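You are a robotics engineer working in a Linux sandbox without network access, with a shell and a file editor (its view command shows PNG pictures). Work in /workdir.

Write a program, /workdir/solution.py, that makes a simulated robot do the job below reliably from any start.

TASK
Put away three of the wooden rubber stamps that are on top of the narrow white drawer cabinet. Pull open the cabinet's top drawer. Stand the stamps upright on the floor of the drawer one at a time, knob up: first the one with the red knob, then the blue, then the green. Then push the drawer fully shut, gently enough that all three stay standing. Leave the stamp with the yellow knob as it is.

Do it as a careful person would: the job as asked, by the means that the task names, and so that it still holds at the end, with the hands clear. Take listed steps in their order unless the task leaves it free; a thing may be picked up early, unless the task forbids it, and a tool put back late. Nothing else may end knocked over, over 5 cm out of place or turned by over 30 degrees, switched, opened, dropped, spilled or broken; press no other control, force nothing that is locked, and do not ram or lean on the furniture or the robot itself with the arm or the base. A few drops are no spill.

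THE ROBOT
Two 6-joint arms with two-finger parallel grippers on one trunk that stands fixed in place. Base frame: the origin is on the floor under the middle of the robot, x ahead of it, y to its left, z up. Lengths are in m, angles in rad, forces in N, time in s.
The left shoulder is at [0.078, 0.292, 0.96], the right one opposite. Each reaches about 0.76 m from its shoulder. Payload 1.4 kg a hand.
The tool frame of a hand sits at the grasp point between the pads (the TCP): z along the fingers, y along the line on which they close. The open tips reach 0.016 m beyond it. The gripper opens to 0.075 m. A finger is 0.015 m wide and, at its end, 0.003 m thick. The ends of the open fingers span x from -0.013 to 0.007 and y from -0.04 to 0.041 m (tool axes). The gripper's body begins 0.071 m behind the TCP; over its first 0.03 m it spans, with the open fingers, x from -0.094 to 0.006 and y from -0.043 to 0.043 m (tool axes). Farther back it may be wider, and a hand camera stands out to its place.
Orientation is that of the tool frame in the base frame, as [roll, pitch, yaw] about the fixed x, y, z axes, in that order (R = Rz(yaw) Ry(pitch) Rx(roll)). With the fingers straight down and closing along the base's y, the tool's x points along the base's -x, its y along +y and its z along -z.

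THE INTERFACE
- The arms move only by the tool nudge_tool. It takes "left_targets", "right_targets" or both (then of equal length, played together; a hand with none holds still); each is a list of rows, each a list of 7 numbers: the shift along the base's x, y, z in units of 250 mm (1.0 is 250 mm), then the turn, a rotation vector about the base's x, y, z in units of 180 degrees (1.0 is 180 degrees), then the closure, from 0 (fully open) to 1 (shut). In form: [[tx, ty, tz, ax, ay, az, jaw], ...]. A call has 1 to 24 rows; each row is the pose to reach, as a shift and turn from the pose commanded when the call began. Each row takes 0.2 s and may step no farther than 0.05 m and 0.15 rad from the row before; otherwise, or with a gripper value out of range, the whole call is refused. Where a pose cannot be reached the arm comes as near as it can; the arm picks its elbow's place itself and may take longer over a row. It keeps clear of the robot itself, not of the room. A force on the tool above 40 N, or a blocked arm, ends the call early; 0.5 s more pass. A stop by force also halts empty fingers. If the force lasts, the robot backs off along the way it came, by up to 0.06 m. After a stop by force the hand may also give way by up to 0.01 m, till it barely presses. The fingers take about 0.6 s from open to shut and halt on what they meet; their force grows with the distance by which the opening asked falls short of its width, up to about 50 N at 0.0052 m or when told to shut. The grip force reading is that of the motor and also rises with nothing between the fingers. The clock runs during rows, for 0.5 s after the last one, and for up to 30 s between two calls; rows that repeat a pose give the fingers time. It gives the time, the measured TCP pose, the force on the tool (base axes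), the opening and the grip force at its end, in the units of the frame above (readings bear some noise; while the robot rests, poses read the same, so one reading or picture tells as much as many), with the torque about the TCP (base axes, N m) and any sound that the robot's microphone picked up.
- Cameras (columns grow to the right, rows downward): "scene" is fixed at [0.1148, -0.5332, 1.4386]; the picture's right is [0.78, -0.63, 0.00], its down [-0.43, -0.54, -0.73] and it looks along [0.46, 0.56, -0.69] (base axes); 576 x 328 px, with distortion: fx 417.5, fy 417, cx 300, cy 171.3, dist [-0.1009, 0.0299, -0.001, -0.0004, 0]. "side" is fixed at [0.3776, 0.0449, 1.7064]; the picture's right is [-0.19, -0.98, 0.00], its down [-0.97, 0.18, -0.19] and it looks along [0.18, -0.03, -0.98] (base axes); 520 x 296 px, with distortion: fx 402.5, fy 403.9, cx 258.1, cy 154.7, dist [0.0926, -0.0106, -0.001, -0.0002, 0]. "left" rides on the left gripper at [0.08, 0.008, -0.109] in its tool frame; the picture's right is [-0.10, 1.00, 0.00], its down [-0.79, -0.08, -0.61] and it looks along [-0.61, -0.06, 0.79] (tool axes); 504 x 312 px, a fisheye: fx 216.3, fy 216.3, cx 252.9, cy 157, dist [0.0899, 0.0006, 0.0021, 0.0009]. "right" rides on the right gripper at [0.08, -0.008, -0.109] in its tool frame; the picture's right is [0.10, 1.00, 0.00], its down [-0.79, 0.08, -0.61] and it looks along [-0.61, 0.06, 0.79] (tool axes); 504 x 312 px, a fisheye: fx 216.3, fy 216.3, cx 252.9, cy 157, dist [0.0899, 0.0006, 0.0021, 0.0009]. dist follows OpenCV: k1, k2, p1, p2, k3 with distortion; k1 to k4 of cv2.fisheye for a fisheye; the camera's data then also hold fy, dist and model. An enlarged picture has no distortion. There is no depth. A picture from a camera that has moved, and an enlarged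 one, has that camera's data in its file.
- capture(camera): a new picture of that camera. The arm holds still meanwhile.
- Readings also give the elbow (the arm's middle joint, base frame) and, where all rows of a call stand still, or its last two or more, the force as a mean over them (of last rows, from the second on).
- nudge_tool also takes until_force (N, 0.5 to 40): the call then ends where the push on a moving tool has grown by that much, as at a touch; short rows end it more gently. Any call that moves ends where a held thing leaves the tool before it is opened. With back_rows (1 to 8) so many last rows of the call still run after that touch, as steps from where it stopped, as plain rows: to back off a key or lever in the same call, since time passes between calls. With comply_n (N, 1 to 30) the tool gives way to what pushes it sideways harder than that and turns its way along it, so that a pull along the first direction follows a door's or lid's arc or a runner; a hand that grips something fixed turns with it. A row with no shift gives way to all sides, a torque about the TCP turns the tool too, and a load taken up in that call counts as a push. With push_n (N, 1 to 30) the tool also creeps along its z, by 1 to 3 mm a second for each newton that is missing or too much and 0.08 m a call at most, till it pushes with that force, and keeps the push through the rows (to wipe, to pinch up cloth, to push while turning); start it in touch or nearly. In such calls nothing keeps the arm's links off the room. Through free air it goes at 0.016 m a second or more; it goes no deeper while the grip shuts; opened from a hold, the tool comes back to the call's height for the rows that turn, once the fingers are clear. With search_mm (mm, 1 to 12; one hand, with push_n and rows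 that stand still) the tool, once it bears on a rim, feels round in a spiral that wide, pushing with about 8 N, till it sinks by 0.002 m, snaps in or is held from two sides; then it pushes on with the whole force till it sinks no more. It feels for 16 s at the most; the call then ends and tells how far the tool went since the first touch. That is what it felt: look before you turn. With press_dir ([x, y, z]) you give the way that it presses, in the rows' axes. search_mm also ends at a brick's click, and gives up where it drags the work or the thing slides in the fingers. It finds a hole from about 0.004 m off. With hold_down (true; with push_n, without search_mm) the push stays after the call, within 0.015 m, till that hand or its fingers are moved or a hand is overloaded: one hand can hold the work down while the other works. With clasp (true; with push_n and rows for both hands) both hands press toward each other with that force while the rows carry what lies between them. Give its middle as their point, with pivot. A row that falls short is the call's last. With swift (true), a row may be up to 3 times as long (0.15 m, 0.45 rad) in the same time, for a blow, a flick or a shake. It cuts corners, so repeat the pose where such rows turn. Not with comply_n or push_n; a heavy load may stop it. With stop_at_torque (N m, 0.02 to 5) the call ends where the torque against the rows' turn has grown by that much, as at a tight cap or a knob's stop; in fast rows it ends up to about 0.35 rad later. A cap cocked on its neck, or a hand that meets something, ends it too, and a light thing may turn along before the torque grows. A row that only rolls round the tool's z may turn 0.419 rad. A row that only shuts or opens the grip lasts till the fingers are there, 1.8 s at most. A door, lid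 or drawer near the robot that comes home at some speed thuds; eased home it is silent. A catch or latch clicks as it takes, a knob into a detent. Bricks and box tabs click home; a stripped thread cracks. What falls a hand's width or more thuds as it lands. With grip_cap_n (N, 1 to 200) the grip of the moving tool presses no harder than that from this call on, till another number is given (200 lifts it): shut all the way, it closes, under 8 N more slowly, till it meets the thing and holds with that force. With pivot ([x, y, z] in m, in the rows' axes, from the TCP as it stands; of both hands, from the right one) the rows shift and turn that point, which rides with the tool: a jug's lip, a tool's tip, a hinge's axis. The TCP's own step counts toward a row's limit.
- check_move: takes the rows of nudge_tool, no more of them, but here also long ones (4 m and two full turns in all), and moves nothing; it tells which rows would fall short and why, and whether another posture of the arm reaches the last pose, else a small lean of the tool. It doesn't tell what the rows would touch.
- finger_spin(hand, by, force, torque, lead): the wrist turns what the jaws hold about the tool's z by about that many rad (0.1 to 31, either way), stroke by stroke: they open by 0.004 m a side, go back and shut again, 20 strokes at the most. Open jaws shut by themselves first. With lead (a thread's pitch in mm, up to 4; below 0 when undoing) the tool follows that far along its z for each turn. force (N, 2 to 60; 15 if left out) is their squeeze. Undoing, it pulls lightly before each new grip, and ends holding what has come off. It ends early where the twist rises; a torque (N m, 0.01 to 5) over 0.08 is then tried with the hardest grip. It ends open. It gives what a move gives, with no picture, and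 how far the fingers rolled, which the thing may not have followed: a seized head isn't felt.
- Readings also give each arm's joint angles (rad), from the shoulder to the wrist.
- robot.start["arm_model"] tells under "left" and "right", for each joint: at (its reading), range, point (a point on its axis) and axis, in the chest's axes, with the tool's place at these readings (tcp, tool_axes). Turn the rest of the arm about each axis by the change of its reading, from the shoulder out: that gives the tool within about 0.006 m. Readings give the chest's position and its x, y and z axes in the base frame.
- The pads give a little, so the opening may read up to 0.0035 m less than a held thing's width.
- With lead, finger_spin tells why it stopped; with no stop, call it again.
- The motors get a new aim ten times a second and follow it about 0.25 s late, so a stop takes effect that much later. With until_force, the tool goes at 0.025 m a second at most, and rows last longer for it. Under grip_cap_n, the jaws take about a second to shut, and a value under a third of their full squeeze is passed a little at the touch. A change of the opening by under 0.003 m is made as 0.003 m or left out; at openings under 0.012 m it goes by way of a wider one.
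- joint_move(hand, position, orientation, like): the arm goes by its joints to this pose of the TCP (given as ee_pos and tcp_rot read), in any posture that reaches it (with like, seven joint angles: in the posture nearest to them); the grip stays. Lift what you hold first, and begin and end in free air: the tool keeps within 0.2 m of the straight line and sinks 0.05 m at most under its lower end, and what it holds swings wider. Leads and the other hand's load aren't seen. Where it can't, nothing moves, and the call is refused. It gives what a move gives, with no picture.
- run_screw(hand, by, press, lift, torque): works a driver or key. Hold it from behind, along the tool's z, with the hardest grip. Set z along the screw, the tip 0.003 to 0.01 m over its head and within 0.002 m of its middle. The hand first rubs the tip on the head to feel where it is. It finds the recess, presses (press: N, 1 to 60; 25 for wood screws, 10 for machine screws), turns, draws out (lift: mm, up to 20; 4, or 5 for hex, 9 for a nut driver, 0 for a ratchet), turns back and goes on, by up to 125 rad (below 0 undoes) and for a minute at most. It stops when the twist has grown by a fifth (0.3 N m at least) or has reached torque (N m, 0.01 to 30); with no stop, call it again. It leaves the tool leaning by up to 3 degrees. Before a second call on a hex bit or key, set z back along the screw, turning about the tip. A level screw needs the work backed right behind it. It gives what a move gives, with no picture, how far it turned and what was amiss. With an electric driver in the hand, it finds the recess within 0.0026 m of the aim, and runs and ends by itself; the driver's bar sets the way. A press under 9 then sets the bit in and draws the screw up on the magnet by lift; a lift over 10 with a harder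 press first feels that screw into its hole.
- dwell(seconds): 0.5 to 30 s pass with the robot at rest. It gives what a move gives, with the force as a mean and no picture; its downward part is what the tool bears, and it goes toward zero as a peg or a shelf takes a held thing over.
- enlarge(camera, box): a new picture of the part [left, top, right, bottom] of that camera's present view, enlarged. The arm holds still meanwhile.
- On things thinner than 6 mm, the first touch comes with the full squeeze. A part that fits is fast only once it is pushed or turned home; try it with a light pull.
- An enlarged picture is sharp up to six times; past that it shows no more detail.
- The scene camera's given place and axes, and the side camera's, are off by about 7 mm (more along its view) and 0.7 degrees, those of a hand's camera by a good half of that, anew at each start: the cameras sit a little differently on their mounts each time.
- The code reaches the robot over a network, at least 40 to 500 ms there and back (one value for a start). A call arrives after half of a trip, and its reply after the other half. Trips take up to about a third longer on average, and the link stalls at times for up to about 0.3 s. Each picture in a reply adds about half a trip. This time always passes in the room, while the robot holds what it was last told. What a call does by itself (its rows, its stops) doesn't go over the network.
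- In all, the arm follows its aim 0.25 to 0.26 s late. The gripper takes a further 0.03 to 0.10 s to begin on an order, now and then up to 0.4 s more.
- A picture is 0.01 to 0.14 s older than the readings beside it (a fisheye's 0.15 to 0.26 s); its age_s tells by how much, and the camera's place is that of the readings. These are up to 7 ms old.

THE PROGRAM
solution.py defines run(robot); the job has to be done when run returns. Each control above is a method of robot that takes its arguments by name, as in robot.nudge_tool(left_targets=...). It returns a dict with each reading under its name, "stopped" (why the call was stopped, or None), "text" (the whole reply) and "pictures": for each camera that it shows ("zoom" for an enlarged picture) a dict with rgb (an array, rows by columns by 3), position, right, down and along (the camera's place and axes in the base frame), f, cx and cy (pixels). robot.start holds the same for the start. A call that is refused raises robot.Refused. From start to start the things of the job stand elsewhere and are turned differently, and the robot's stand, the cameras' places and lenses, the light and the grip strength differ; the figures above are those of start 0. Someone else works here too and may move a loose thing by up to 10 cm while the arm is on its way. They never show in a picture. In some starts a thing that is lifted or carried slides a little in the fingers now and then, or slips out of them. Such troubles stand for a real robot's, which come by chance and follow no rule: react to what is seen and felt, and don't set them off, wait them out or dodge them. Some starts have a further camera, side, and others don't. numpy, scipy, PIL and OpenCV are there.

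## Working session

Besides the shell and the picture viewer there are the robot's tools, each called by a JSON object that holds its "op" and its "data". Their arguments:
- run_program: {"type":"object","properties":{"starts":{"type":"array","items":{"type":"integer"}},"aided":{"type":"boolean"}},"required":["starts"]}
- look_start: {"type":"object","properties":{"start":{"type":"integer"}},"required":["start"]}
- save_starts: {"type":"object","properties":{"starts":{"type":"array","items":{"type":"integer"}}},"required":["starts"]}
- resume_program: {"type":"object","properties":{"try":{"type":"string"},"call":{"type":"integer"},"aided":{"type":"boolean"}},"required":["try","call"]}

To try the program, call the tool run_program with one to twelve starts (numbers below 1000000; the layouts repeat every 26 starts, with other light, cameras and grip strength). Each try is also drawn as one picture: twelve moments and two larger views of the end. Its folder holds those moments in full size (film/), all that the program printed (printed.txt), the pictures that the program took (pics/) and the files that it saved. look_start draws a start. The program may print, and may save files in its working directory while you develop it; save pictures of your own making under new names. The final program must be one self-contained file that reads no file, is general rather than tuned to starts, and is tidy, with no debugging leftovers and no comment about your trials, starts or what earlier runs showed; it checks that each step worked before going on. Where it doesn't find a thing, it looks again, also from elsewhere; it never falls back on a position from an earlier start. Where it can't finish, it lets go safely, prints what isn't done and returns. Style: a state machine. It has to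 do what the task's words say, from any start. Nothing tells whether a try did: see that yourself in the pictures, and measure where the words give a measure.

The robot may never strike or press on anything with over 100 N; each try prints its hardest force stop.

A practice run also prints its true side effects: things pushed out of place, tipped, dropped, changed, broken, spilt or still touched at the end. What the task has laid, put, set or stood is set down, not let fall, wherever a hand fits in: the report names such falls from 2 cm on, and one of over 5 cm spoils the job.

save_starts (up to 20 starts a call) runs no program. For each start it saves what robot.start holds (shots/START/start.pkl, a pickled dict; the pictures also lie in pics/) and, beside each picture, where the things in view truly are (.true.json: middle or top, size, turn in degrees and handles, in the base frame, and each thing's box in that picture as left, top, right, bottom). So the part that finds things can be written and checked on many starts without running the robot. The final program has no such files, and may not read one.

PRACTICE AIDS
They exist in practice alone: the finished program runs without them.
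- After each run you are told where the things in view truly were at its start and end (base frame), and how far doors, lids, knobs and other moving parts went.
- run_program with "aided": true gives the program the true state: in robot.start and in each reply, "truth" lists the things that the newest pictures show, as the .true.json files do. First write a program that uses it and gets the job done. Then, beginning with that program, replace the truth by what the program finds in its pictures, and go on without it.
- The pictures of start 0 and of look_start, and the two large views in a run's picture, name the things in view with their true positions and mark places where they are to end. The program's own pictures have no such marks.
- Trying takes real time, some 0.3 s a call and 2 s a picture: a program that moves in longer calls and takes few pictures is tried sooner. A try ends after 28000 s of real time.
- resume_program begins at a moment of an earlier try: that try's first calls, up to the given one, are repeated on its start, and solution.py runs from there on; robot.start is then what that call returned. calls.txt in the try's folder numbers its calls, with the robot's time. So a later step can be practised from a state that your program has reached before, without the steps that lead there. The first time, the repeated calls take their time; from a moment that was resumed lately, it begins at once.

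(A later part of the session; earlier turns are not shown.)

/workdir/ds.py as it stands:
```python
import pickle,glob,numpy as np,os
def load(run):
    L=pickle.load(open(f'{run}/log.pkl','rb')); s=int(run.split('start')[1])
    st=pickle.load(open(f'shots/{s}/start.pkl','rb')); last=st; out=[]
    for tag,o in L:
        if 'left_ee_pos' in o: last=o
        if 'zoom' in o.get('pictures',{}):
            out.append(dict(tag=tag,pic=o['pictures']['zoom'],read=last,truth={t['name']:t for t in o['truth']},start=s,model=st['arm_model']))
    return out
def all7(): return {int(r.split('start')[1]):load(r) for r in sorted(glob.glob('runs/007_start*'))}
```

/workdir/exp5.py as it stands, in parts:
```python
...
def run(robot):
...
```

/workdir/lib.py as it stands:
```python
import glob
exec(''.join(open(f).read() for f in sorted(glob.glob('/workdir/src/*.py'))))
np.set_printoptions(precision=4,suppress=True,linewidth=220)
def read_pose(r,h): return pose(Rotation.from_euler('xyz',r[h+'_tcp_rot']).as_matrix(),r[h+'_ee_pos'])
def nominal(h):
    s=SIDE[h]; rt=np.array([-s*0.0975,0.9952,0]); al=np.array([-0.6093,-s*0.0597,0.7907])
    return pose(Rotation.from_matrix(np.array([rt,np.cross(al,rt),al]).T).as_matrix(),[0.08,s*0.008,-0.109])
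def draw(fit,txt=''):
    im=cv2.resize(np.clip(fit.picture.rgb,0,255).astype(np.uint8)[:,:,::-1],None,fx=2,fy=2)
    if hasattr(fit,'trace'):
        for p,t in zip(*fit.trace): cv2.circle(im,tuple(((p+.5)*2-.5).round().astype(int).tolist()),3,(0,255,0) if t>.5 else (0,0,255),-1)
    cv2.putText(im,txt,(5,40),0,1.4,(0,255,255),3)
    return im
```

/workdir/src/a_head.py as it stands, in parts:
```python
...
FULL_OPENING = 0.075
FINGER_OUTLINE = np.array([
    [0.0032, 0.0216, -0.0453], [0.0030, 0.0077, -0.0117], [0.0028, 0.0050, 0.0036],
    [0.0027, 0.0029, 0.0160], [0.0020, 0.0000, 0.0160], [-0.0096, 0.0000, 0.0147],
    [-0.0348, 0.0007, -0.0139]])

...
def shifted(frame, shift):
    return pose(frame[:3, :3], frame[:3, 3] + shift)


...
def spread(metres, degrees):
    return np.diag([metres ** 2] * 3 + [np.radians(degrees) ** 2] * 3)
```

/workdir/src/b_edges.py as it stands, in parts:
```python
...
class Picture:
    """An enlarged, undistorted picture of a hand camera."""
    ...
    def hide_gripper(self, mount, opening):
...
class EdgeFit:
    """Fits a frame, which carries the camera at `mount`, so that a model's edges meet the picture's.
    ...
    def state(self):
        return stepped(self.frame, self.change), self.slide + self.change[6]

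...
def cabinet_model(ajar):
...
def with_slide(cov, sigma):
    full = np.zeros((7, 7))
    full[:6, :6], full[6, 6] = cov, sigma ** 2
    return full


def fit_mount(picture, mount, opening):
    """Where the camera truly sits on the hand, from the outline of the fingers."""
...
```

```bash
cd /workdir; cat src/b_edges.py; cat kin.py; cat base.py; cat t2.py
```

```text
# ---------------------------------------------------------------- pictures and edges

class Picture:
    """An enlarged, undistorted picture of a hand camera."""

    def __init__(self, data):
        self.rgb = np.asarray(data["rgb"], np.float32)
        self.f = float(data["f"])
        self.centre = np.array([data["cx"], data["cy"]], float)
        self.size = np.array(self.rgb.shape[1::-1])
        self.log = np.log(cv2.GaussianBlur(self.rgb, (0, 0), 0.7) + 25.0)
        self.hidden = np.zeros(self.rgb.shape[:2], np.uint8)

    def project(self, points):
        return points[..., :2] / np.maximum(points[..., 2:], 1e-3) * self.f + self.centre

    def rays(self, pixels):
        flat = (np.asarray(pixels, float) - self.centre) / self.f
        return unit(np.concatenate([flat, np.ones_like(flat[..., :1])], axis=-1))

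    def shows(self, points):
        """Whether these points of the camera's frame are in the picture and not behind the hand."""
        pixels = self.project(points)
        inside = (points[..., 2] > 0.02) & np.all((pixels > 4) & (pixels < self.size - 5), axis=-1)
        at = np.where(inside[..., None], pixels, 0).astype(int)
        return inside & (self.hidden[at[..., 1], at[..., 0]] == 0)

    def hide(self, points):
        hull = cv2.convexHull(np.round(self.project(points)).astype(np.int32))
        cv2.fillConvexPoly(self.hidden, hull, 1)
        cv2.polylines(self.hidden, [hull], True, 1, 7)

    def hide_gripper(self, mount, opening):
        to_camera = inverse(mount)
        for side in (-1, 1):
            finger = finger_points(FINGER_OUTLINE, side, opening)
            root = finger_points([[0.006, 0.028, -0.07], [-0.09, 0.002, -0.065]], side, opening)
            self.hide(apply(to_camera, finger[1:]))
            self.hide(apply(to_camera, np.vstack([finger[[0, 1, -1]], root])))
        body = [[x, y, z] for x in (0.004, -0.09) for y in (-0.05, 0.05) for z in (-0.064, -0.11)]
        self.hide(apply(to_camera, body))


def finger_points(points, side, opening):
    return np.asarray(points) * [1, side, 1] + [0, side * opening / 2, 0]


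def sample(image, pixels):
    flat = np.asarray(pixels, np.float32)
    return cv2.remap(image, flat[..., 0], flat[..., 1], cv2.INTER_LINEAR,
                     borderMode=cv2.BORDER_REPLICATE)


STEP, GROOVE = 0, 1


@dataclass
class Edges:
    """Points on a model's edges: a STEP parts two faces, a GROOVE is a thin dark line."""
    points: np.ndarray
    tangents: np.ndarray
    kinds: np.ndarray
    slides: np.ndarray
    lines: np.ndarray

    @staticmethod
    def along(lines, spacing):
        parts = []
        for number, (start, end, kind, slides) in enumerate(lines):
            start, end = np.array(start, float), np.array(end, float)
            count = max(2, int(np.linalg.norm(end - start) / spacing))
            points = start + (np.arange(count)[:, None] + 0.5) / count * (end - start)
            parts.append((points, np.tile(unit(end - start), (count, 1)), np.full(count, kind),
                          np.full(count, slides), np.full(count, number)))
        return Edges(*map(np.concatenate, zip(*parts)))

    def subset(self, keep):
        return Edges(self.points[keep], self.tangents[keep], self.kinds[keep], self.slides[keep],
                     self.lines[keep])


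def edge_profiles(picture, pixels, normals, kinds, reach):
    """How much each pixel up to `reach` along each normal looks like its edge, from 0 to 1."""
    pad = 7
    offsets = np.arange(-reach - pad, reach + pad + 1.0)
    centres = pixels[:, None] + offsets[:, None] * normals[:, None]
    sideways = (normals[:, ::-1] * [1, -1])[:, None]
    strip = sum(sample(picture.log, centres + k * sideways) for k in (-3, -1.5, 0, 1.5, 3)) / 5

    def at(image, offset):
        return image[:, pad + offset:image.shape[1] - pad + offset]

    grey = strip.mean(axis=2)
    sharp = np.linalg.norm(at(strip, 1) - at(strip, -1), axis=2)
    broad = np.linalg.norm(at(strip, 3) - at(strip, -3), axis=2)
    step = 0.6 * np.minimum(sharp, 0.1 * sharp + broad)
    groove = np.max([np.minimum(at(grey, w), at(grey, -w)) - at(grey, 0) for w in (2, 4, 6)], axis=0)
    strength = np.maximum(np.where(kinds[:, None] == GROOVE, groove, step), 0)
    warmth = strip[..., 0] - strip[..., 2]
    off_wood = np.clip((0.55 - np.minimum(at(warmth, 4), at(warmth, -4))) / 0.2, 0.2, 1)
    inner = at(centres, 0)
    free = np.all((inner >= 1) & (inner < picture.size - 2), axis=2)
    free &= sample(picture.hidden, inner) == 0
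    return strength, np.where(free, off_wood * strength / (strength + 0.035), 0.25)


class EdgeFit:
    """Fits a frame, which carries the camera at `mount`, so that a model's edges meet the picture's.

    The unknowns are the frame's shift, its turn and the drawer's slide.
    """

    def __init__(self, picture, mount, frame, slide, cov, model, slack):
        self.picture, self.mount, self.model, self.slack = picture, mount, model, slack
        self.frame, self.slide = frame, slide
        self.prior, self.cov = cov, cov
        self.change = np.zeros(7)
        self.support = 0.0
        self.count = 0

    def state(self):
        return stepped(self.frame, self.change), self.slide + self.change[6]

    def linearise(self):
        frame, slide = self.state()
        camera = frame @ self.mount
        edges = self.model(camera[:3, 3], slide)
        edges = edges.subset(self.picture.shows(apply(inverse(camera), edges.points)))
        local = apply(inverse(camera), edges.points)
        pixels = self.picture.project(local)
        run = self.picture.project(local + 1e-3 * edges.tangents @ camera[:3, :3]) - pixels
        normals = unit(run)[:, ::-1] * [1, -1]
        scale = self.picture.f / local[:, 2:]
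        lean = -np.sum(normals * local[:, :2], axis=1, keepdims=True) / local[:, 2:]
        gain = (scale * np.hstack([normals, lean])) @ camera[:3, :3].T
        jacobian = np.hstack([-gain, np.cross(gain, edges.points - frame[:3, 3]),
                              -gain[:, :1] * edges.slides[:, None]])
        travelled = np.cumsum(np.minimum(np.linalg.norm(np.diff(pixels, axis=0), axis=1), 7))
        keep = np.flatnonzero(np.diff(np.r_[-1, 0, travelled // 7]) > 0)[:len(pixels)]
        return edges.subset(keep), pixels[keep], normals[keep], jacobian[keep], scale[keep, 0]

    def search(self, rng):
        """Anneal a swarm of guesses over the prior, for a start within a pixel or two."""
        edges, pixels, normals, jacobian, _ = self.linearise()
        if len(pixels) < 12:
            return
        root = np.linalg.cholesky(self.prior)
        gain = jacobian @ root
        typical = np.sqrt(np.mean(np.sum(gain ** 2, axis=1)))
        reach = int(np.clip(3.5 * typical, 8, 110))
        _, likeness = edge_profiles(self.picture, pixels, normals, edges.kinds, reach)
        likeness = likeness.astype(np.float32)
        here = np.linalg.solve(root, self.change)
        swarm = rng.standard_normal((12000, 7)) * 1.2 - here
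        swarm[0] = 0
        rows = np.arange(len(pixels))
        curvature = gain.T @ gain / len(pixels)
        for blur in np.geomspace(max(typical / 4, 1.5), 1.0, 9):
            wide = cv2.dilate(likeness, np.ones((1, 2 * int(blur * 0.7) + 1)))
            wide = cv2.GaussianBlur(wide, (0, 1), blur * 0.7)
            columns = np.clip(np.rint(swarm @ gain.T).astype(int) + reach, 0, 2 * reach)
            score = wide[rows, columns].sum(axis=1) - 0.5 * np.sum((swarm + here) ** 2, axis=1)
            best = swarm[np.argsort(-score)[:120]]
            jitter = np.linalg.cholesky(np.linalg.inv(curvature / (0.35 * blur) ** 2 + 6 * np.eye(7)))
            swarm = np.vstack([best, np.repeat(best, 30, axis=0)
                               + rng.standard_normal((30 * len(best), 7)) @ jitter.T])
        self.change += root @ best[0]

    def refine(self):
        for reach in (5, 4, 3, 3):
            edges, pixels, normals, jacobian, scale = self.linearise()
            self.count = len(pixels)
            if self.count < 12:
                self.support = 0.0
                return
            strength, likeness = edge_profiles(self.picture, pixels, normals, edges.kinds, reach)
            rows = np.arange(self.count)
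            nearness = np.exp(-0.5 * (np.arange(-reach, reach + 1) / reach) ** 2)
            peak = np.argmax(strength * nearness, axis=1)
            inner = np.clip(peak, 1, 2 * reach - 1)
            before, top, after = (strength[rows, inner + k] for k in (-1, 0, 1))
            offset = inner - reach + np.clip(
                0.5 * (before - after) / np.minimum(before - 2 * top + after, -1e-6), -1, 1)
            trust = np.clip((likeness[rows, inner] - 0.25) / 0.3, 0, 1) * (peak == inner)
            share = np.minimum(1, 3 / np.bincount(edges.lines)[edges.lines])
            sigma = np.hypot(0.5, self.slack * scale * np.where(edges.kinds == GROOVE, 1.5, 1))
            step = np.zeros(7)
            for _ in range(6):
                miss = (offset - jacobian @ step) / sigma
                weight = trust * share / sigma ** 2 / (1 + (miss / 1.5) ** 2) ** 2
                information = jacobian.T @ (jacobian * weight[:, None]) + np.linalg.inv(self.prior)
                step = np.linalg.solve(information, jacobian.T @ (weight * offset)
                                       - np.linalg.solve(self.prior, self.change))
            self.change += step
            self.cov = np.linalg.inv(information)
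            self.support = float(np.mean(trust * (np.abs(miss) < 2)))
            self.trace = pixels, trust * (np.abs(miss) < 2)

    def run(self):
        rng = np.random.default_rng(0)
        self.search(rng)
        self.search(rng)
        self.refine()
        return self


def blocked(eye, points, boxes):
    """Whether any of the boxes (low corner, high corner) stands between the eye and each point."""
    rays = points - eye
    rays = np.where(np.abs(rays) < 1e-9, 1e-9, rays)
    hit = np.zeros(len(points), bool)
    for low, high in boxes:
        first, last = (np.add(low, 2e-4) - eye) / rays, (np.subtract(high, 2e-4) - eye) / rays
        enter = np.minimum(first, last).max(axis=1)
        hit |= (enter < np.maximum(first, last).min(axis=1)) & (enter < 1) & (enter > 0)
    return hit


def cabinet_boxes(slide):
    """The solid parts of the cabinet, with the top drawer pulled out by `slide`."""
    inner, outer = HALF_WIDTH - BOARD, TRAY_HALF_WIDTH + TRAY_WALL
    boxes = [((0, -HALF_WIDTH, -BOARD), (DEPTH, HALF_WIDTH, 0)),
             ((0, inner, -HEIGHT), (DEPTH, HALF_WIDTH, 0)),
             ((0, -HALF_WIDTH, -HEIGHT), (DEPTH, -inner, 0)),
             ((0, -HALF_WIDTH, -HEIGHT), (DEPTH, HALF_WIDTH, FRONT_BOTTOM)),
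             ((-slide, -FRONT_HALF_WIDTH, FRONT_BOTTOM), (FRONT_THICK - slide, FRONT_HALF_WIDTH, FRONT_TOP)),
             ((-slide, TRAY_HALF_WIDTH, TRAY_FLOOR), (TRAY_END - slide, outer, TRAY_RIM)),
             ((-slide, -outer, TRAY_FLOOR), (TRAY_END - slide, -TRAY_HALF_WIDTH, TRAY_RIM)),
             ((-slide, -outer, TRAY_FLOOR - 0.008), (TRAY_END - slide, outer, TRAY_FLOOR))]
    return boxes


def cabinet_lines(ajar):
    inner, gap = HALF_WIDTH - BOARD, HALF_WIDTH - BOARD - 0.001
    lines = [((0, -HALF_WIDTH, 0), (0, HALF_WIDTH, 0), STEP, 0),
             ((DEPTH, -HALF_WIDTH, 0), (DEPTH, HALF_WIDTH, 0), STEP, 0)]
    for side in (-1, 1):
        outer = side * HALF_WIDTH
        lines += [((0, outer, 0), (DEPTH, outer, 0), STEP, 0),
                  ((0, side * inner, 0), (DEPTH, side * inner, 0), GROOVE, 0),
                  ((0, outer, 0), (0, outer, -0.55), STEP, 0),
                  ((0, side * gap, FRONT_BOTTOM if ajar else FRONT_TOP), (0, side * gap, -0.5), GROOVE, 0)]
    for level in range(2 if ajar else 1, 4):
        z = -BOARD - level * DRAWER_PITCH
        lines.append(((0, -gap, z), (0, gap, z), GROOVE, 0))
    if not ajar:
        return lines + [((0, -gap, -BOARD - 0.001), (0, gap, -BOARD - 0.001), GROOVE, 0)]
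    half = FRONT_HALF_WIDTH
    lines += [((0, -inner, -BOARD), (0, inner, -BOARD), STEP, 0),
              ((0, -half, FRONT_TOP), (0, half, FRONT_TOP), STEP, 1),
              ((0, -half, FRONT_BOTTOM), (0, half, FRONT_BOTTOM), STEP, 1),
              ((FRONT_THICK, -half, FRONT_TOP), (FRONT_THICK, half, FRONT_TOP), STEP, 1)]
    for side in (-1, 1):
        rim, foot = side * (TRAY_HALF_WIDTH + TRAY_WALL), side * TRAY_HALF_WIDTH
        lines += [((0, side * inner, -BOARD), (0, side * inner, FRONT_BOTTOM), STEP, 0),
                  ((0, side * half, FRONT_TOP), (0, side * half, FRONT_BOTTOM), STEP, 1),
                  ((0, side * half, FRONT_TOP), (FRONT_THICK, side * half, FRONT_TOP), STEP, 1),
                  ((FRONT_THICK, rim, TRAY_RIM), (0.28, rim, TRAY_RIM), STEP, 1),
                  ((FRONT_THICK, foot, TRAY_FLOOR), (TRAY_END, foot, TRAY_FLOOR), STEP, 1)]
    return lines


def cabinet_model(ajar):
    edges = Edges.along(cabinet_lines(ajar), 0.004)

    def visible(eye, slide):
        slide = slide if ajar else 0.0
        moved = edges.subset(slice(None))
        moved.points = edges.points - np.outer(edges.slides, [slide, 0, 0])
        return moved.subset(~blocked(eye, moved.points, cabinet_boxes(slide)))
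    return visible


def with_slide(cov, sigma):
    full = np.zeros((7, 7))
    full[:6, :6], full[6, 6] = cov, sigma ** 2
    return full


def fit_mount(picture, mount, opening):
    """Where the camera truly sits on the hand, from the outline of the fingers."""
    lines = []
    for side in (-1, 1):
        corners = finger_points(FINGER_OUTLINE, side, opening)
        lines += [(start, end, STEP, 0) for start, end in zip(corners, corners[1:])]
    edges = Edges.along(lines, 0.001)
    return EdgeFit(picture, np.eye(4), mount, 0.0, with_slide(spread(0.004, 0.4), 1e-4),
                   lambda eye, slide: edges, 0.0001).run()
import numpy as np, pickle
from scipy.spatial.transform import Rotation as Rot
class Kin:
    def __init__(s, m, chest=(0,0,0.96)):
        idx=[0,1,3,4,5,6]
        s.at=np.array(m['at'])[idx]; s.rng=np.array(m['range'])[idx]
        s.pt=np.array(m['point'])[idx]+chest; s.ax=np.array(m['axis'])[idx]
        s.ax/=np.linalg.norm(s.ax,axis=1)[:,None]
        s.tcp=np.array(m['tcp'])+chest; s.R=np.array(m['tool_axes']).T
        u,_,vt=np.linalg.svd(s.R); s.R=u@vt
    def fk(s,q,full=False):
        R=np.eye(3); t=np.zeros(3); P=[];A=[]
        for i in range(6):
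            P.append(R@s.pt[i]+t); A.append(R@s.ax[i])
            r=Rot.from_rotvec(s.ax[i]*(q[i]-s.at[i])).as_matrix()
            t=t+R@(s.pt[i]-r@s.pt[i]); R=R@r
        if full: return R@s.tcp+t,R@s.R,np.array(P),np.array(A)
        return R@s.tcp+t,R@s.R
    def ik(s,p,R,q0=None,it=100):
        q=np.array(s.at if q0 is None else q0,float)
        for k in range(it):
            pp,RR,P,A=s.fk(q,True)
            e=np.r_[p-pp,0.3*Rot.from_matrix(R@RR.T).as_rotvec()]
            if np.linalg.norm(e)<1e-5: break
            J=np.vstack([np.cross(A,pp-P).T,0.3*A.T])
            dq=J.T@np.linalg.solve(J@J.T+1e-4*np.eye(6),e)
            dq*=min(1,0.3/np.abs(dq).max())
            q=np.clip(q+dq,s.rng[:,0],s.rng[:,1])
        return q,np.linalg.norm(e)
def toolR(yaw,tilt):
    R0=np.diag([-1.,1,-1])
    return Rot.from_euler('z',yaw).as_matrix()@Rot.from_euler('y',-tilt).as_matrix()@R0
def load(s=0):
    d=pickle.load(open(f'/workdir/shots/{s}/start.pkl','rb'))
    return {h:Kin(d['arm_model'][h]) for h in('left','right')}
if __name__=='__main__':
    np.set_printoptions(precision=3,suppress=True)
    K=load()['right']
    for z in (0.665,0.70,0.55):
      for tilt in range(0,100,10):
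        ok=[]
        q=None
        for r in np.arange(0.2,0.76,0.005):
            qq,e=K.ik(np.array([0.06+r,-0.3,z]),toolR(0,np.radians(tilt)),q)
            if e<1e-3: ok.append((r,qq)); q=qq
        if ok: print(z,tilt,round(ok[0][0],3),ok[0][1],round(ok[-1][0],3),ok[-1][1])
import numpy as np, pickle, time, cv2, os
from scipy.spatial.transform import Rotation as Rot
np.set_printoptions(precision=4,suppress=True,linewidth=200)
def toolR(yaw,tilt,roll=0.):
    R0=np.diag([-1.,1,-1])
    return Rot.from_euler('z',np.radians(yaw)).as_matrix()@Rot.from_euler('y',-np.radians(tilt)).as_matrix()@R0@Rot.from_euler('z',np.radians(roll)).as_matrix()
class Bot:
    def __init__(s,robot):
        s.r=robot; s.last=robot.start; s.jaw={'left':0.,'right':0.}; s.log=[]
    def pose(s,h):
        return np.array(s.last[h+'_ee_pos']),Rot.from_euler('xyz',s.last[h+'_tcp_rot']).as_matrix()
    def take(s,o,tag=''):
        if 'left_ee_pos' in o: s.last=o
        s.log.append((tag,o)); return o
    def move(s,h,p,R=None,jaw=None,step=0.04,tag='',hold=0,**kw):
        p0,R0=s.pose(h)
        d=np.array(p)-p0; w=Rot.from_matrix(R@R0.T).as_rotvec() if R is not None else np.zeros(3)
        return s.rel(h,d,w,jaw,step,tag,hold,**kw)
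    def rel(s,h,d,w=(0,0,0),jaw=None,step=0.04,tag='',hold=0,**kw):
        d=np.array(d,float); w=np.array(w,float)
        if jaw is not None: s.jaw[h]=jaw
        n=int(max(1,np.ceil(np.linalg.norm(d)/step),np.ceil(np.linalg.norm(w)/0.13)))
        k=int(np.ceil(n/(24-hold))); n=int(np.ceil(n/k))
        for _ in range(k):
            rows=[[*(d/k*(i+1)/n/0.25),*(w/k*(i+1)/n/np.pi),s.jaw[h]] for i in range(n)]
            rows+=[rows[-1]]*hold
            o=s.take(s.r.nudge_tool(**{h+'_targets':[[float(x) for x in r] for r in rows]},**kw),tag)
            if o['stopped']: print('STOPPED',o['stopped']); break
        print(tag,h,'t',o['time_s'],'p',o[h+'_ee_pos'],'rot',o[h+'_tcp_rot'],'F',o[h+'_wrist_force'],'w',o[h+'_gripper_width'],o[h+'_finger_force'],list(o.get('pictures',{})))
        return o
    def cap(s,c,tag=''):
        return s.take(s.r.capture(camera=c),tag)
    def zoom(s,c,box,tag=''):
        return s.take(s.r.enlarge(camera=c,box=box),tag)
    def save(s): pickle.dump(s.log,open('log.pkl','wb'))
def hR(phi,lam,side=-1):
    R0=np.array([[0,side,0],[side,0,0],[0,0,-1.]]).T
    return Rot.from_euler('y',-np.radians(phi)).as_matrix()@Rot.from_euler('x',-side*np.radians(lam)).as_matrix()@R0
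def proj(c,P):
    P=np.atleast_2d(P)-np.array(c['position']); X=P@np.array([c['right'],c['down'],c['along']]).T
    if c.get('model')=='fisheye':
        uv,_=cv2.fisheye.projectPoints(X[None].astype(float),np.zeros(3),np.zeros(3),np.array([[c['f'],0,c['cx']],[0,c['fy'],c['cy']],[0,0,1.]]),np.array(c['dist'],float)); return uv[0]
    uv,_=cv2.projectPoints(X.astype(float),np.zeros(3),np.zeros(3),np.array([[c['f'],0,c['cx']],[0,c.get('fy',c['f']),c['cy']],[0,0,1.]]),np.array(c.get('dist',[0,0,0,0,0]),float)); return uv[:,0]
def zoomat(b,cam,P,half,tag=''):
    u,v=proj(b.r.start['pictures'][cam],P)[0]
    H,W=b.r.start['pictures'][cam]['rgb'].shape[:2]
    u=np.clip(u,half,W-half); v=np.clip(v,half,H-half)
    return b.zoom(cam,[int(u-half),int(v-half),int(u+half),int(v+half)],tag)
from lib import *
import pickle,time
E_={'left':[],'right':[]}
for s in range(40):
    d=pickle.load(open(f'shots/{s}/start.pkl','rb'))
    for h in HANDS:
        c=d['pictures'][h]; K=np.array([[c['f'],0,c['cx']],[0,c['fy'],c['cy']],[0,0,1.]]); K2=np.array([[317.,0,251],[0,317,305],[0,0,1]])
        im=cv2.fisheye.undistortImage(c['rgb'],K,np.array(c['dist']),Knew=K2,new_size=(504,504))
        P=Picture(dict(rgb=im,f=317,cx=251,cy=305))
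        f=fit_mount(P,nominal(h),d[h+'_gripper_width'])
        E_[h].append(np.r_[f.change[:3]*1000,np.degrees(f.change[3:6]),f.support])
for h in HANDS:
    e=np.array(E_[h]); print(h,e.mean(0),e.std(0),np.sort(e[:,6])[:6], abs(e).max(0))
print(E_['right'][9])
```

```bash
cd /workdir; cat > t3.py <<'E'
import ds,cv2,numpy as np,grid
D=ds.all7()
ims=[]
for e in D[1]:
    im=np.ascontiguousarray(e['pic']['rgb'][:,:,::-1]); cv2.putText(im,e['tag'],(5,25),0,0.8,(0,255,255),2); ims.append(cv2.resize(im,(330,330)))
rows=[np.hstack(ims[i:i+6]) for i in range(0,18,6)]
cv2.imwrite('v/a.png',np.vstack(rows))
E
python3 t3.py; cat exp5.py
```

```text
BOX=[120,0,386,266]
def run(robot):
    b=Bot(robot)
    T={t['name']:t for t in robot.start['truth']}
    H=np.array(T['top drawer']['handles'][0]); C=H+[0.0416,0,0.068]
    def z(h,tag):
        b.rel(h,[0,0,0],tag='rest'); b.zoom(h,BOX,h+':'+tag)
    try:
        b.zoom('right',BOX,'right:start'); b.zoom('left',BOX,'left:start')
        for h,sg in(('left',1),('right',-1)):
            o='left' if sg<0 else 'right'
            b.move(o,[0.33,-sg*0.33,0.95],toolR(0,10))
            b.move(h,[0.42,sg*0.05,0.90],toolR(-sg*10,20)); z(h,'far')
            b.move(h,C+[-0.03,sg*0.04,0.17],toolR(-sg*15,40)); z(h,'survey')
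            S=np.array(T['thanks stamp' if sg>0 else 'hello stamp']['centre'])+[0,0,0.018]
            R=toolR(-sg*15,52)
            b.move(h,S-0.06*R[:,2]+[0,0,0.02],R); z(h,'pre')
            b.move(h,C+[-0.1,sg*0.04,0.2],toolR(-sg*15,40))
        R=hR(38,32)
        b.move('right',H+[-0.12,-0.08,0.2],R,tag='a')
        b.move('right',H-0.11*R[:,2],R,jaw=0.5,tag='pre'); z('right','handle11')
        b.move('right',H-0.05*R[:,2],R,jaw=0.5,tag='pre'); z('right','handle5')
        b.move('right',H,R,step=0.01,tag='in'); b.move('right',H,R,step=0.01,tag='in')
        b.rel('right',[0,0,0],jaw=1,hold=2,tag='grip'); z('right','grip')
        for i in range(3): b.rel('right',[-0.008,0,0],step=0.004,tag='pull')
        b.rel('right',[-0.11,0,0],step=0.012,tag='pull')
        b.rel('right',[0,0,0],jaw=0.65,hold=1,tag='loosen')
        b.rel('right',[0,0,0],w=[0,np.radians(33),0],tag='turn')
        b.rel('right',[0,0,0],jaw=1,hold=1,tag='grip')
        b.rel('right',[-0.15,0,0],step=0.012,tag='pull')
        b.rel('right',[0,0,0],jaw=0.5,hold=2,tag='open')
        p,R=b.pose('right'); b.move('right',p-0.06*R[:,2],R,tag='up'); z('right','handleopen')
        b.rel('right',[0.03,0,0.12],tag='up')
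        for h,sg in(('right',-1),('left',1)):
            b.move(h,C+[-0.08,sg*0.04,0.2],toolR(-sg*15,30),jaw=0); z(h,'osurvey')
            b.move(h,C+[-0.05,0,0.04],toolR(-sg*15,50),jaw=0.73); z(h,'above')
            b.move(h,C+[-0.05,0,-0.03],toolR(-sg*15,50),step=0.02); z(h,'low')
            b.move(h,C+[-0.08,sg*0.04,0.2],toolR(-sg*15,40),jaw=0)
            if sg<0: b.move(h,[0.33,sg*0.33,0.95],toolR(0,10))
    finally: b.save()
```

View /workdir/v/a.png

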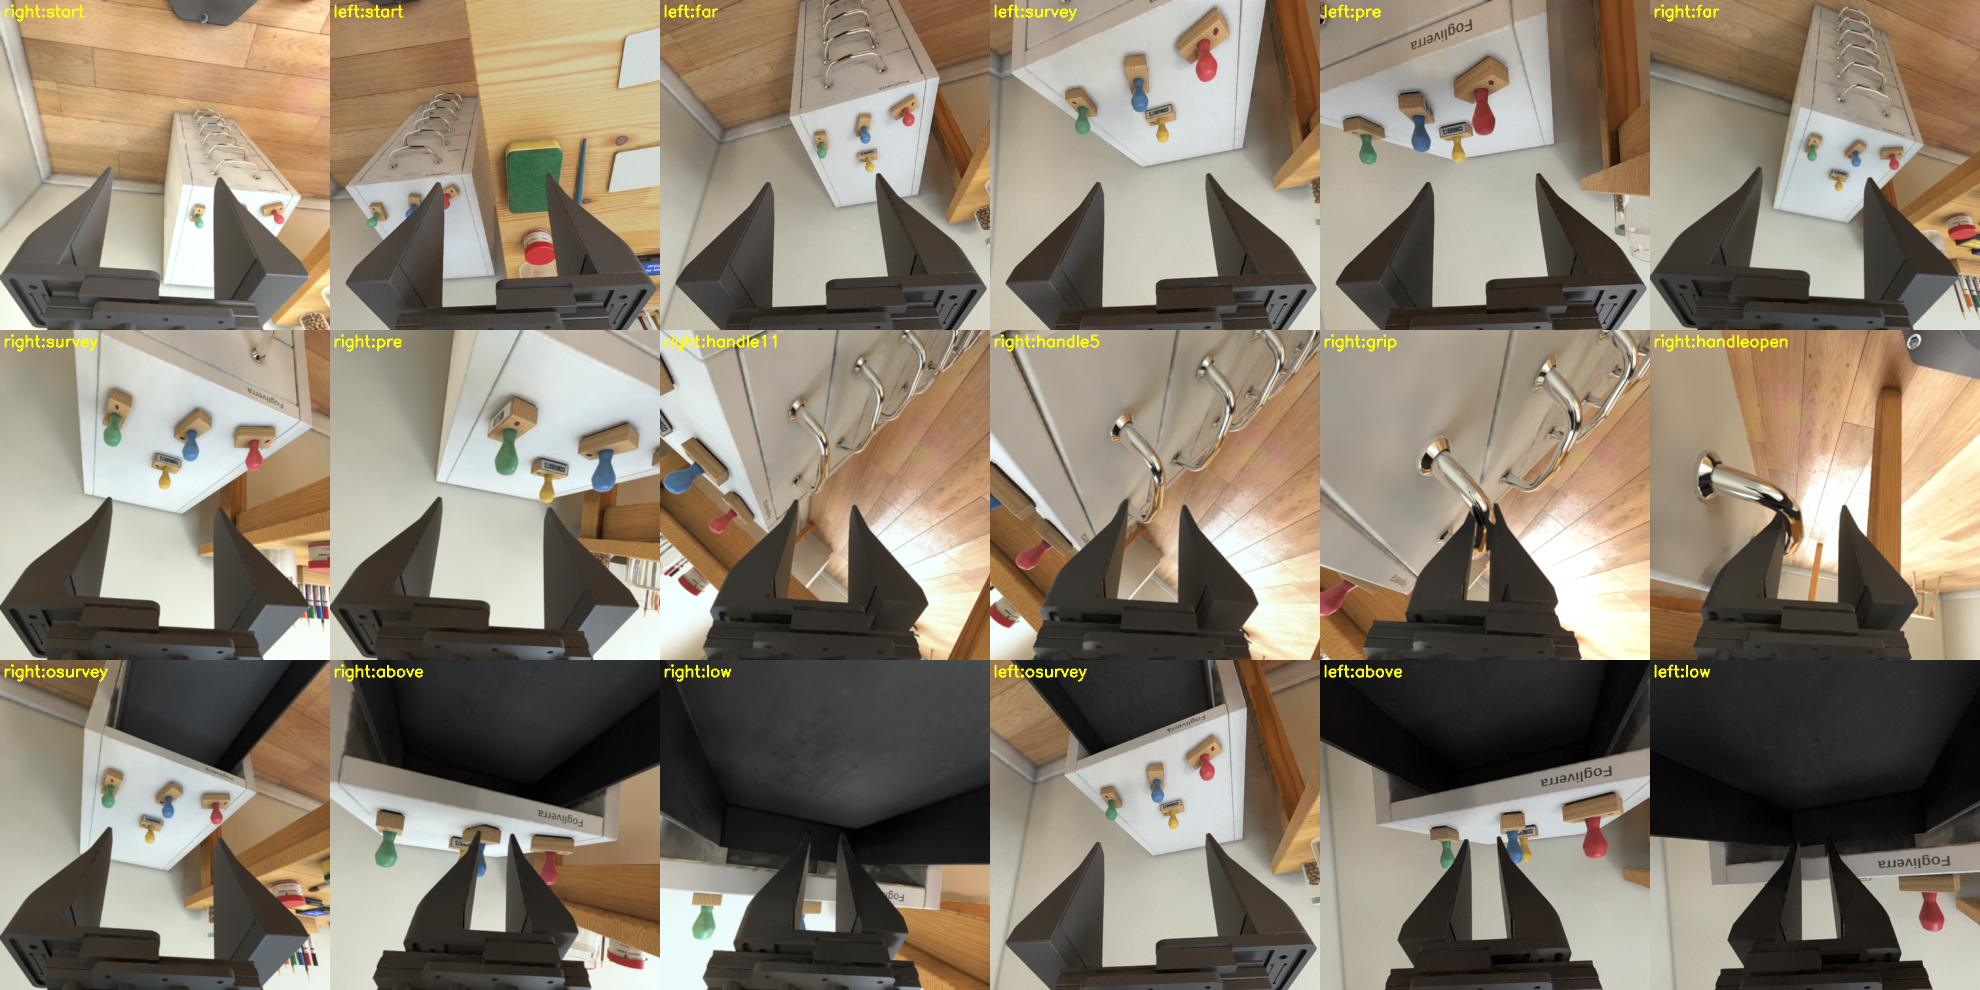

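View /workdir/start0/pics/000_scene.png

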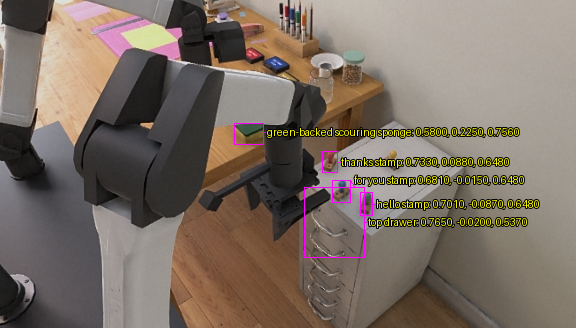

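```bash
cd /workdir; python3 - <<'E'
s=open('src/a_head.py').read()
a=s.index('FINGER_OUTLINE = ');b=s.index('\n\n\n# ----')
s=s[:a]+'''FINGER_OUTLINE = np.array([
    [0.0060, 0.0216, -0.0463], [0.0058, 0.0077, -0.0127], [0.0056, 0.0050, 0.0026],
    [0.0055, 0.0029, 0.0150], [0.0048, 0.0000, 0.0150], [-0.0068, 0.0000, 0.0137],
    [-0.0320, 0.0007, -0.0149]])'''+s[b:]
open('src/a_head.py','w').write(s)
E
cat > t4.py <<'E'
from lib import *
import ds,time,sys,pickle
D=ds.all7(); out=[]
for s,L in D.items():
    C=np.array(L[0]['truth']['top drawer']['handles'][0])+[0.0416,0,0.068]
    M={}
    for e in L[:2]:
        h=e['tag'].split(':')[0]
        f=fit_mount(Picture(e['pic']),nominal(h),e['read'][h+'_gripper_width']); M[h]=f.state()[0]
        print(s,h,f.change[:3]*1000,np.degrees(f.change[3:6]),round(f.support,2))
    ims=[]
    slide=0
    for e in L:
        h=e['tag'].split(':')[0]
        P=Picture(e['pic']); P.hide_gripper(M[h],e['read'][h+'_gripper_width'])
        T=shifted(read_pose(e['read'],h),-C)
        if 'top drawer' in e['truth']: slide=e['truth']['top drawer'].get('now',0)
        ajar=slide>0.02
        t=time.time()
        f=EdgeFit(P,M[h],T,slide,with_slide(spread(0.010,2.5),0.003),cabinet_model(ajar),0.0005).run()
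        print('  ',e['tag'].ljust(17),(f.change[:3]*1000).round(1),np.degrees(f.change[3:6]).round(1),'sl',round(slide,3),round(f.change[6]*1000,1),'sup',round(f.support,2),f.count,'sd',(np.sqrt(np.diag(f.cov))[:3]*1000).round(1),round(time.time()-t,2))
        ims.append(cv2.resize(draw(f,e['tag']),(330,330),interpolation=cv2.INTER_AREA))
        out.append(dict(s=s,tag=e['tag'],h=h,T=T,true=f.state()[0],cov=f.cov,sup=f.support,n=f.count,q=np.array(e['read'][h+'_joint angles'])[[0,1,3,4,5,6]],C=C,M=M[h]))
    cv2.imwrite(f'v/reg{s}.png',np.vstack([np.hstack(ims[i:i+6]) for i in range(0,18,6)]))
pickle.dump(out,open('reg.pkl','wb'))
E
python3 t4.py > t4.txt; head -62 t4.txt
```

```text
1 right [ 0.0191  0.7519 -3.3584] [ 0.2202 -0.3071 -0.1359] 0.97
1 left [ 2.2781  1.5058 -2.0634] [ 0.1395  0.0633 -0.1874] 0.99
   right:start       [ 3.4 -4.1  2.7] [-0.8  1.3  0.7] sl 0.0 0.0 sup 0.74 223 sd [1.4 1.6 1.7] 0.21
   left:start        [ 1.  -0.8  2.1] [-0.1 -2.4 -1. ] sl 0.0 0.0 sup 0.78 267 sd [1.  1.2 1.4] 0.22
   left:far          [-1.9 -4.4  2.9] [-0.7 -2.  -1. ] sl 0.0 0.0 sup 0.82 325 sd [0.8 1.1 0.7] 0.31
   left:survey       [-2.  -3.2  7.3] [ 0.3 -2.  -0.8] sl 0.0 0.0 sup 0.91 245 sd [0.5 1.4 0.7] 0.25
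   left:pre          [-4.1 -1.2  8.2] [ 0.3 -2.4 -0.8] sl 0.0 0.0 sup 0.63 225 sd [1.2 0.6 1.4] 0.19
   right:far         [ 2.6 -7.6 -0.6] [-1.5  1.2  0.9] sl 0.0 0.0 sup 0.78 301 sd [0.9 1.2 1.1] 0.23
   right:survey      [ 4.3 -8.  -5.1] [-2.4  1.3  0.8] sl 0.0 0.0 sup 0.94 292 sd [0.5 1.2 0.7] 0.21
   right:pre         [ 0.5 -7.2 -1.5] [-3.   1.8  1. ] sl 0.0 0.0 sup 0.84 181 sd [1.  0.5 1.6] 0.14
   right:handle11    [ 5.6 -7.2 -7. ] [-2.5  0.7  0.9] sl 0.0 0.0 sup 0.56 306 sd [1.  0.6 0.7] 0.23
   right:handle5     [ 3.5 -6.2 -6.7] [-2.7 -0.3  0.4] sl 0.0 0.0 sup 0.56 284 sd [0.8 4.9 0.4] 0.23
   right:grip        [ 8.3 -4.1 -8.2] [-2.3  0.5  0.4] sl 0.0 0.0 sup 0.6 205 sd [0.5 5.5 0.4] 0.19
   right:handleopen  [11.7  0.  -9.2] [-1.9 -1.4  1. ] sl 0.24 1.1 sup 0.87 52 sd [ 3.  10.   1.8] 0.07
   right:osurvey     [ 2.  -5.5 -3.8] [-1.9  1.1  1. ] sl 0.224 0.0 sup 0.94 327 sd [0.6 1.  0.6] 0.27
   right:above       [  5.8 -10.   -7.6] [-2.5  1.1  0.3] sl 0.224 0.0 sup 0.81 341 sd [0.4 0.6 0.3] 0.3
   right:low         [  9.6 -10.9  -7.4] [-3.2  0.7  1. ] sl 0.224 -0.0 sup 0.92 170 sd [1.2 0.6 0.3] 0.15
   left:osurvey      [-1.8 -2.   4.1] [-0.1 -2.4 -0.9] sl 0.224 0.0 sup 0.92 311 sd [0.6 1.2 0.7] 0.26
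   left:above        [-3.5  4.   7.5] [-0.4 -2.  -1.2] sl 0.224 -0.0 sup 0.72 334 sd [0.4 0.6 0.3] 0.27
   left:low          [-5.4  1.7  5.7] [-0.6 -2.8 -0.1] sl 0.224 -0.0 sup 0.94 187 sd [1.1 0.7 0.3] 0.15
10 right [-1.4947 -3.1529 -1.8046] [ 0.0488  0.0198 -0.0098] 0.97
10 left [ 2.3724  1.7035 -8.4569] [ 0.1868 -0.1466 -0.2144] 0.99
   right:start       [0.1 0.6 0.8] [ 0.5 -1.6 -0.1] sl 0.0 0.0 sup 0.82 233 sd [1.1 1.6 1.5] 0.19
   left:start        [ 0.1 -2.5  2.2] [-1.9 -4.3  2.8] sl 0.0 0.0 sup 0.85 269 sd [1.1 1.1 1.2] 0.21
   left:far          [-5.2 -9.3  8.6] [-4.3 -3.1  2.3] sl 0.0 0.0 sup 0.9 315 sd [0.8 1.2 0.7] 0.26
   left:survey       [-6.9 -9.2 15.5] [-4.3 -3.1  1.5] sl 0.0 0.0 sup 0.93 204 sd [0.6 1.6 0.8] 0.19
   left:pre          [-7.3 -6.6 18.2] [-4.4 -3.3  1.2] sl 0.0 0.0 sup 0.84 171 sd [1.1 1.  1.4] 0.16
   right:far         [-0.9  1.8  2. ] [ 0.5 -1.2 -0.2] sl 0.0 0.0 sup 0.93 305 sd [0.8 1.1 0.8] 0.25
   right:survey      [-2.2  2.1  3.3] [ 0.2 -1.   0.2] sl 0.0 0.0 sup 0.97 257 sd [0.5 1.3 0.7] 0.22
   right:pre         [-5.1 -0.2  9. ] [-0.3 -0.9  0.3] sl 0.0 0.0 sup 0.79 194 sd [1.1 0.6 1.5] 0.17
   right:handle11    [-1.1  1.7  4.7] [ 0.5 -1.5 -0.2] sl 0.0 0.0 sup 0.61 306 sd [1.  4.3 0.9] 0.24
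   right:handle5     [-0.4  0.8  4.5] [ 0.2 -1.7 -0.6] sl 0.0 0.0 sup 0.61 298 sd [0.8 4.3 0.5] 0.25
   right:grip        [ 0.  -1.3  3.8] [ 0.6 -1.5 -0.5] sl -0.0 0.0 sup 0.72 230 sd [0.5 4.1 0.4] 0.21
   right:handleopen  [ 1.8 -1.5 -1.1] [ 0.8 -3.4 -0.1] sl 0.249 0.2 sup 0.9 59 sd [3.  6.3 1.5] 0.07
   right:osurvey     [-2.5  2.6  1.8] [ 0.4 -1.1  0. ] sl 0.236 -0.0 sup 0.9 321 sd [0.6 1.1 0.6] 0.27
   right:above       [-0.3 -3.1  2.7] [ 0.5 -1.1  0.2] sl 0.236 0.0 sup 0.79 336 sd [0.4 0.6 0.3] 0.29
   right:low         [ 1.5 -3.4  2.7] [ 0.3 -1.4  0.2] sl 0.236 0.0 sup 0.89 174 sd [1.5 0.7 0.4] 0.17
   left:osurvey      [-5.6 -7.9 10.7] [-4.2 -3.4  2.1] sl 0.236 -0.0 sup 0.91 295 sd [0.6 1.2 0.7] 0.25
   left:above        [-10.1  -3.1  17.8] [-5.5 -2.6  1. ] sl 0.236 -0.0 sup 0.75 305 sd [0.5 0.7 0.3] 0.29
   left:low          [-10.4  -6.6  17.1] [-5.3 -3.2  0.8] sl 0.236 0.0 sup 0.9 184 sd [1.1 0.9 0.3] 0.16
15 right [ 2.1452 -2.0958 -4.0884] [ 0.0521 -0.112  -0.006 ] 0.99
15 left [ 5.3258 -3.3871 -1.9866] [-0.1088 -0.0944  0.0661] 1.0
   right:start       [ 3.2 -6.8  0.2] [-5.2  0.9  1.5] sl 0.0 0.0 sup 0.78 219 sd [1.4 1.7 1.5] 0.19
   left:start        [ 0.3 -0.4  2.3] [-0.2 -0.9  4.5] sl 0.0 0.0 sup 0.79 233 sd [1.4 1.5 1.4] 0.18
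   left:far          [-1.5 -0.3  1.2] [-1.5 -0.3  4.2] sl 0.0 0.0 sup 0.8 310 sd [0.8 1.1 0.7] 0.25
   left:survey       [-2.7 -0.7  2.2] [-2.5  0.2  3. ] sl 0.0 0.0 sup 0.91 269 sd [0.5 1.3 0.6] 0.24
   left:pre          [-4.4  1.   2.9] [-3.2  0.2  2.5] sl 0.0 0.0 sup 0.69 228 sd [1.2 0.6 1.4] 0.2
   right:far         [ 3.6 -7.  -4. ] [-5.3  0.2  0.2] sl 0.0 0.0 sup 0.85 309 sd [0.8 1.1 0.8] 0.25
   right:survey      [ 0.9 -2.9 -7.8] [-5.4  0.8 -0.7] sl 0.0 0.0 sup 0.92 311 sd [0.5 1.1 0.7] 0.25
   right:pre         [  2.5  -1.6 -10.6] [-4.3  2.2 -1.7] sl 0.0 0.0 sup 0.9 151 sd [1.3 0.6 2.1] 0.13
   right:handle11    [  6.1  -5.2 -12.3] [-4.9  0.3 -1.5] sl 0.0 0.0 sup 0.59 314 sd [0.9 0.5 0.7] 0.24
   right:handle5     [  3.9  -6.9 -11.3] [-4.4 -0.2 -1.8] sl 0.0 0.0 sup 0.65 290 sd [0.8 0.5 0.5] 0.25
   right:grip        [  6.   -4.6 -12.7] [-4.7  0.1 -2. ] sl 0.0 0.0 sup 0.68 204 sd [0.5 4.9 0.4] 0.19
   right:handleopen  [12.6  0.  -6.6] [-0.4 -0.   1.7] sl 0.249 1.1 sup 0.85 38 sd [ 3.2 10.   2.9] 0.06
   right:osurvey     [ 1.9 -4.8 -6.2] [-5.2  0.3 -0.4] sl 0.217 -0.0 sup 0.89 324 sd [0.6 1.1 0.6] 0.25
   right:above       [  4.3  -7.6 -10.5] [-5.   0.5 -1.7] sl 0.217 -0.0 sup 0.76 357 sd [0.4 0.6 0.3] 0.31
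   right:low         [  5.2  -8.4 -10.7] [-5.2  0.1 -1.8] sl 0.217 -0.0 sup 0.89 183 sd [0.5 0.6 0.3] 0.17
   left:osurvey      [-2.5  1.4  0.3] [-2.1 -0.2  3.7] sl 0.218 -0.0 sup 0.9 317 sd [0.6 1.1 0.6] 0.29
   left:above        [-3.3  7.8  1.7] [-3.4  0.4  2.2] sl 0.218 -0.0 sup 0.71 340 sd [0.5 0.6 0.3] 0.27
   left:low          [-2.5  5.2  0.3] [-3.5 -0.5  2.9] sl 0.218 -0.0 sup 0.95 184 sd [1.3 0.8 0.3] 0.16
21 right [ 1.8285 -1.2502  2.3751] [ 0.4833  0.1262 -0.3104] 0.97
21 left [ 1.3272 -3.7421  0.3838] [-0.1351 -0.2472 -0.0101] 0.97
```

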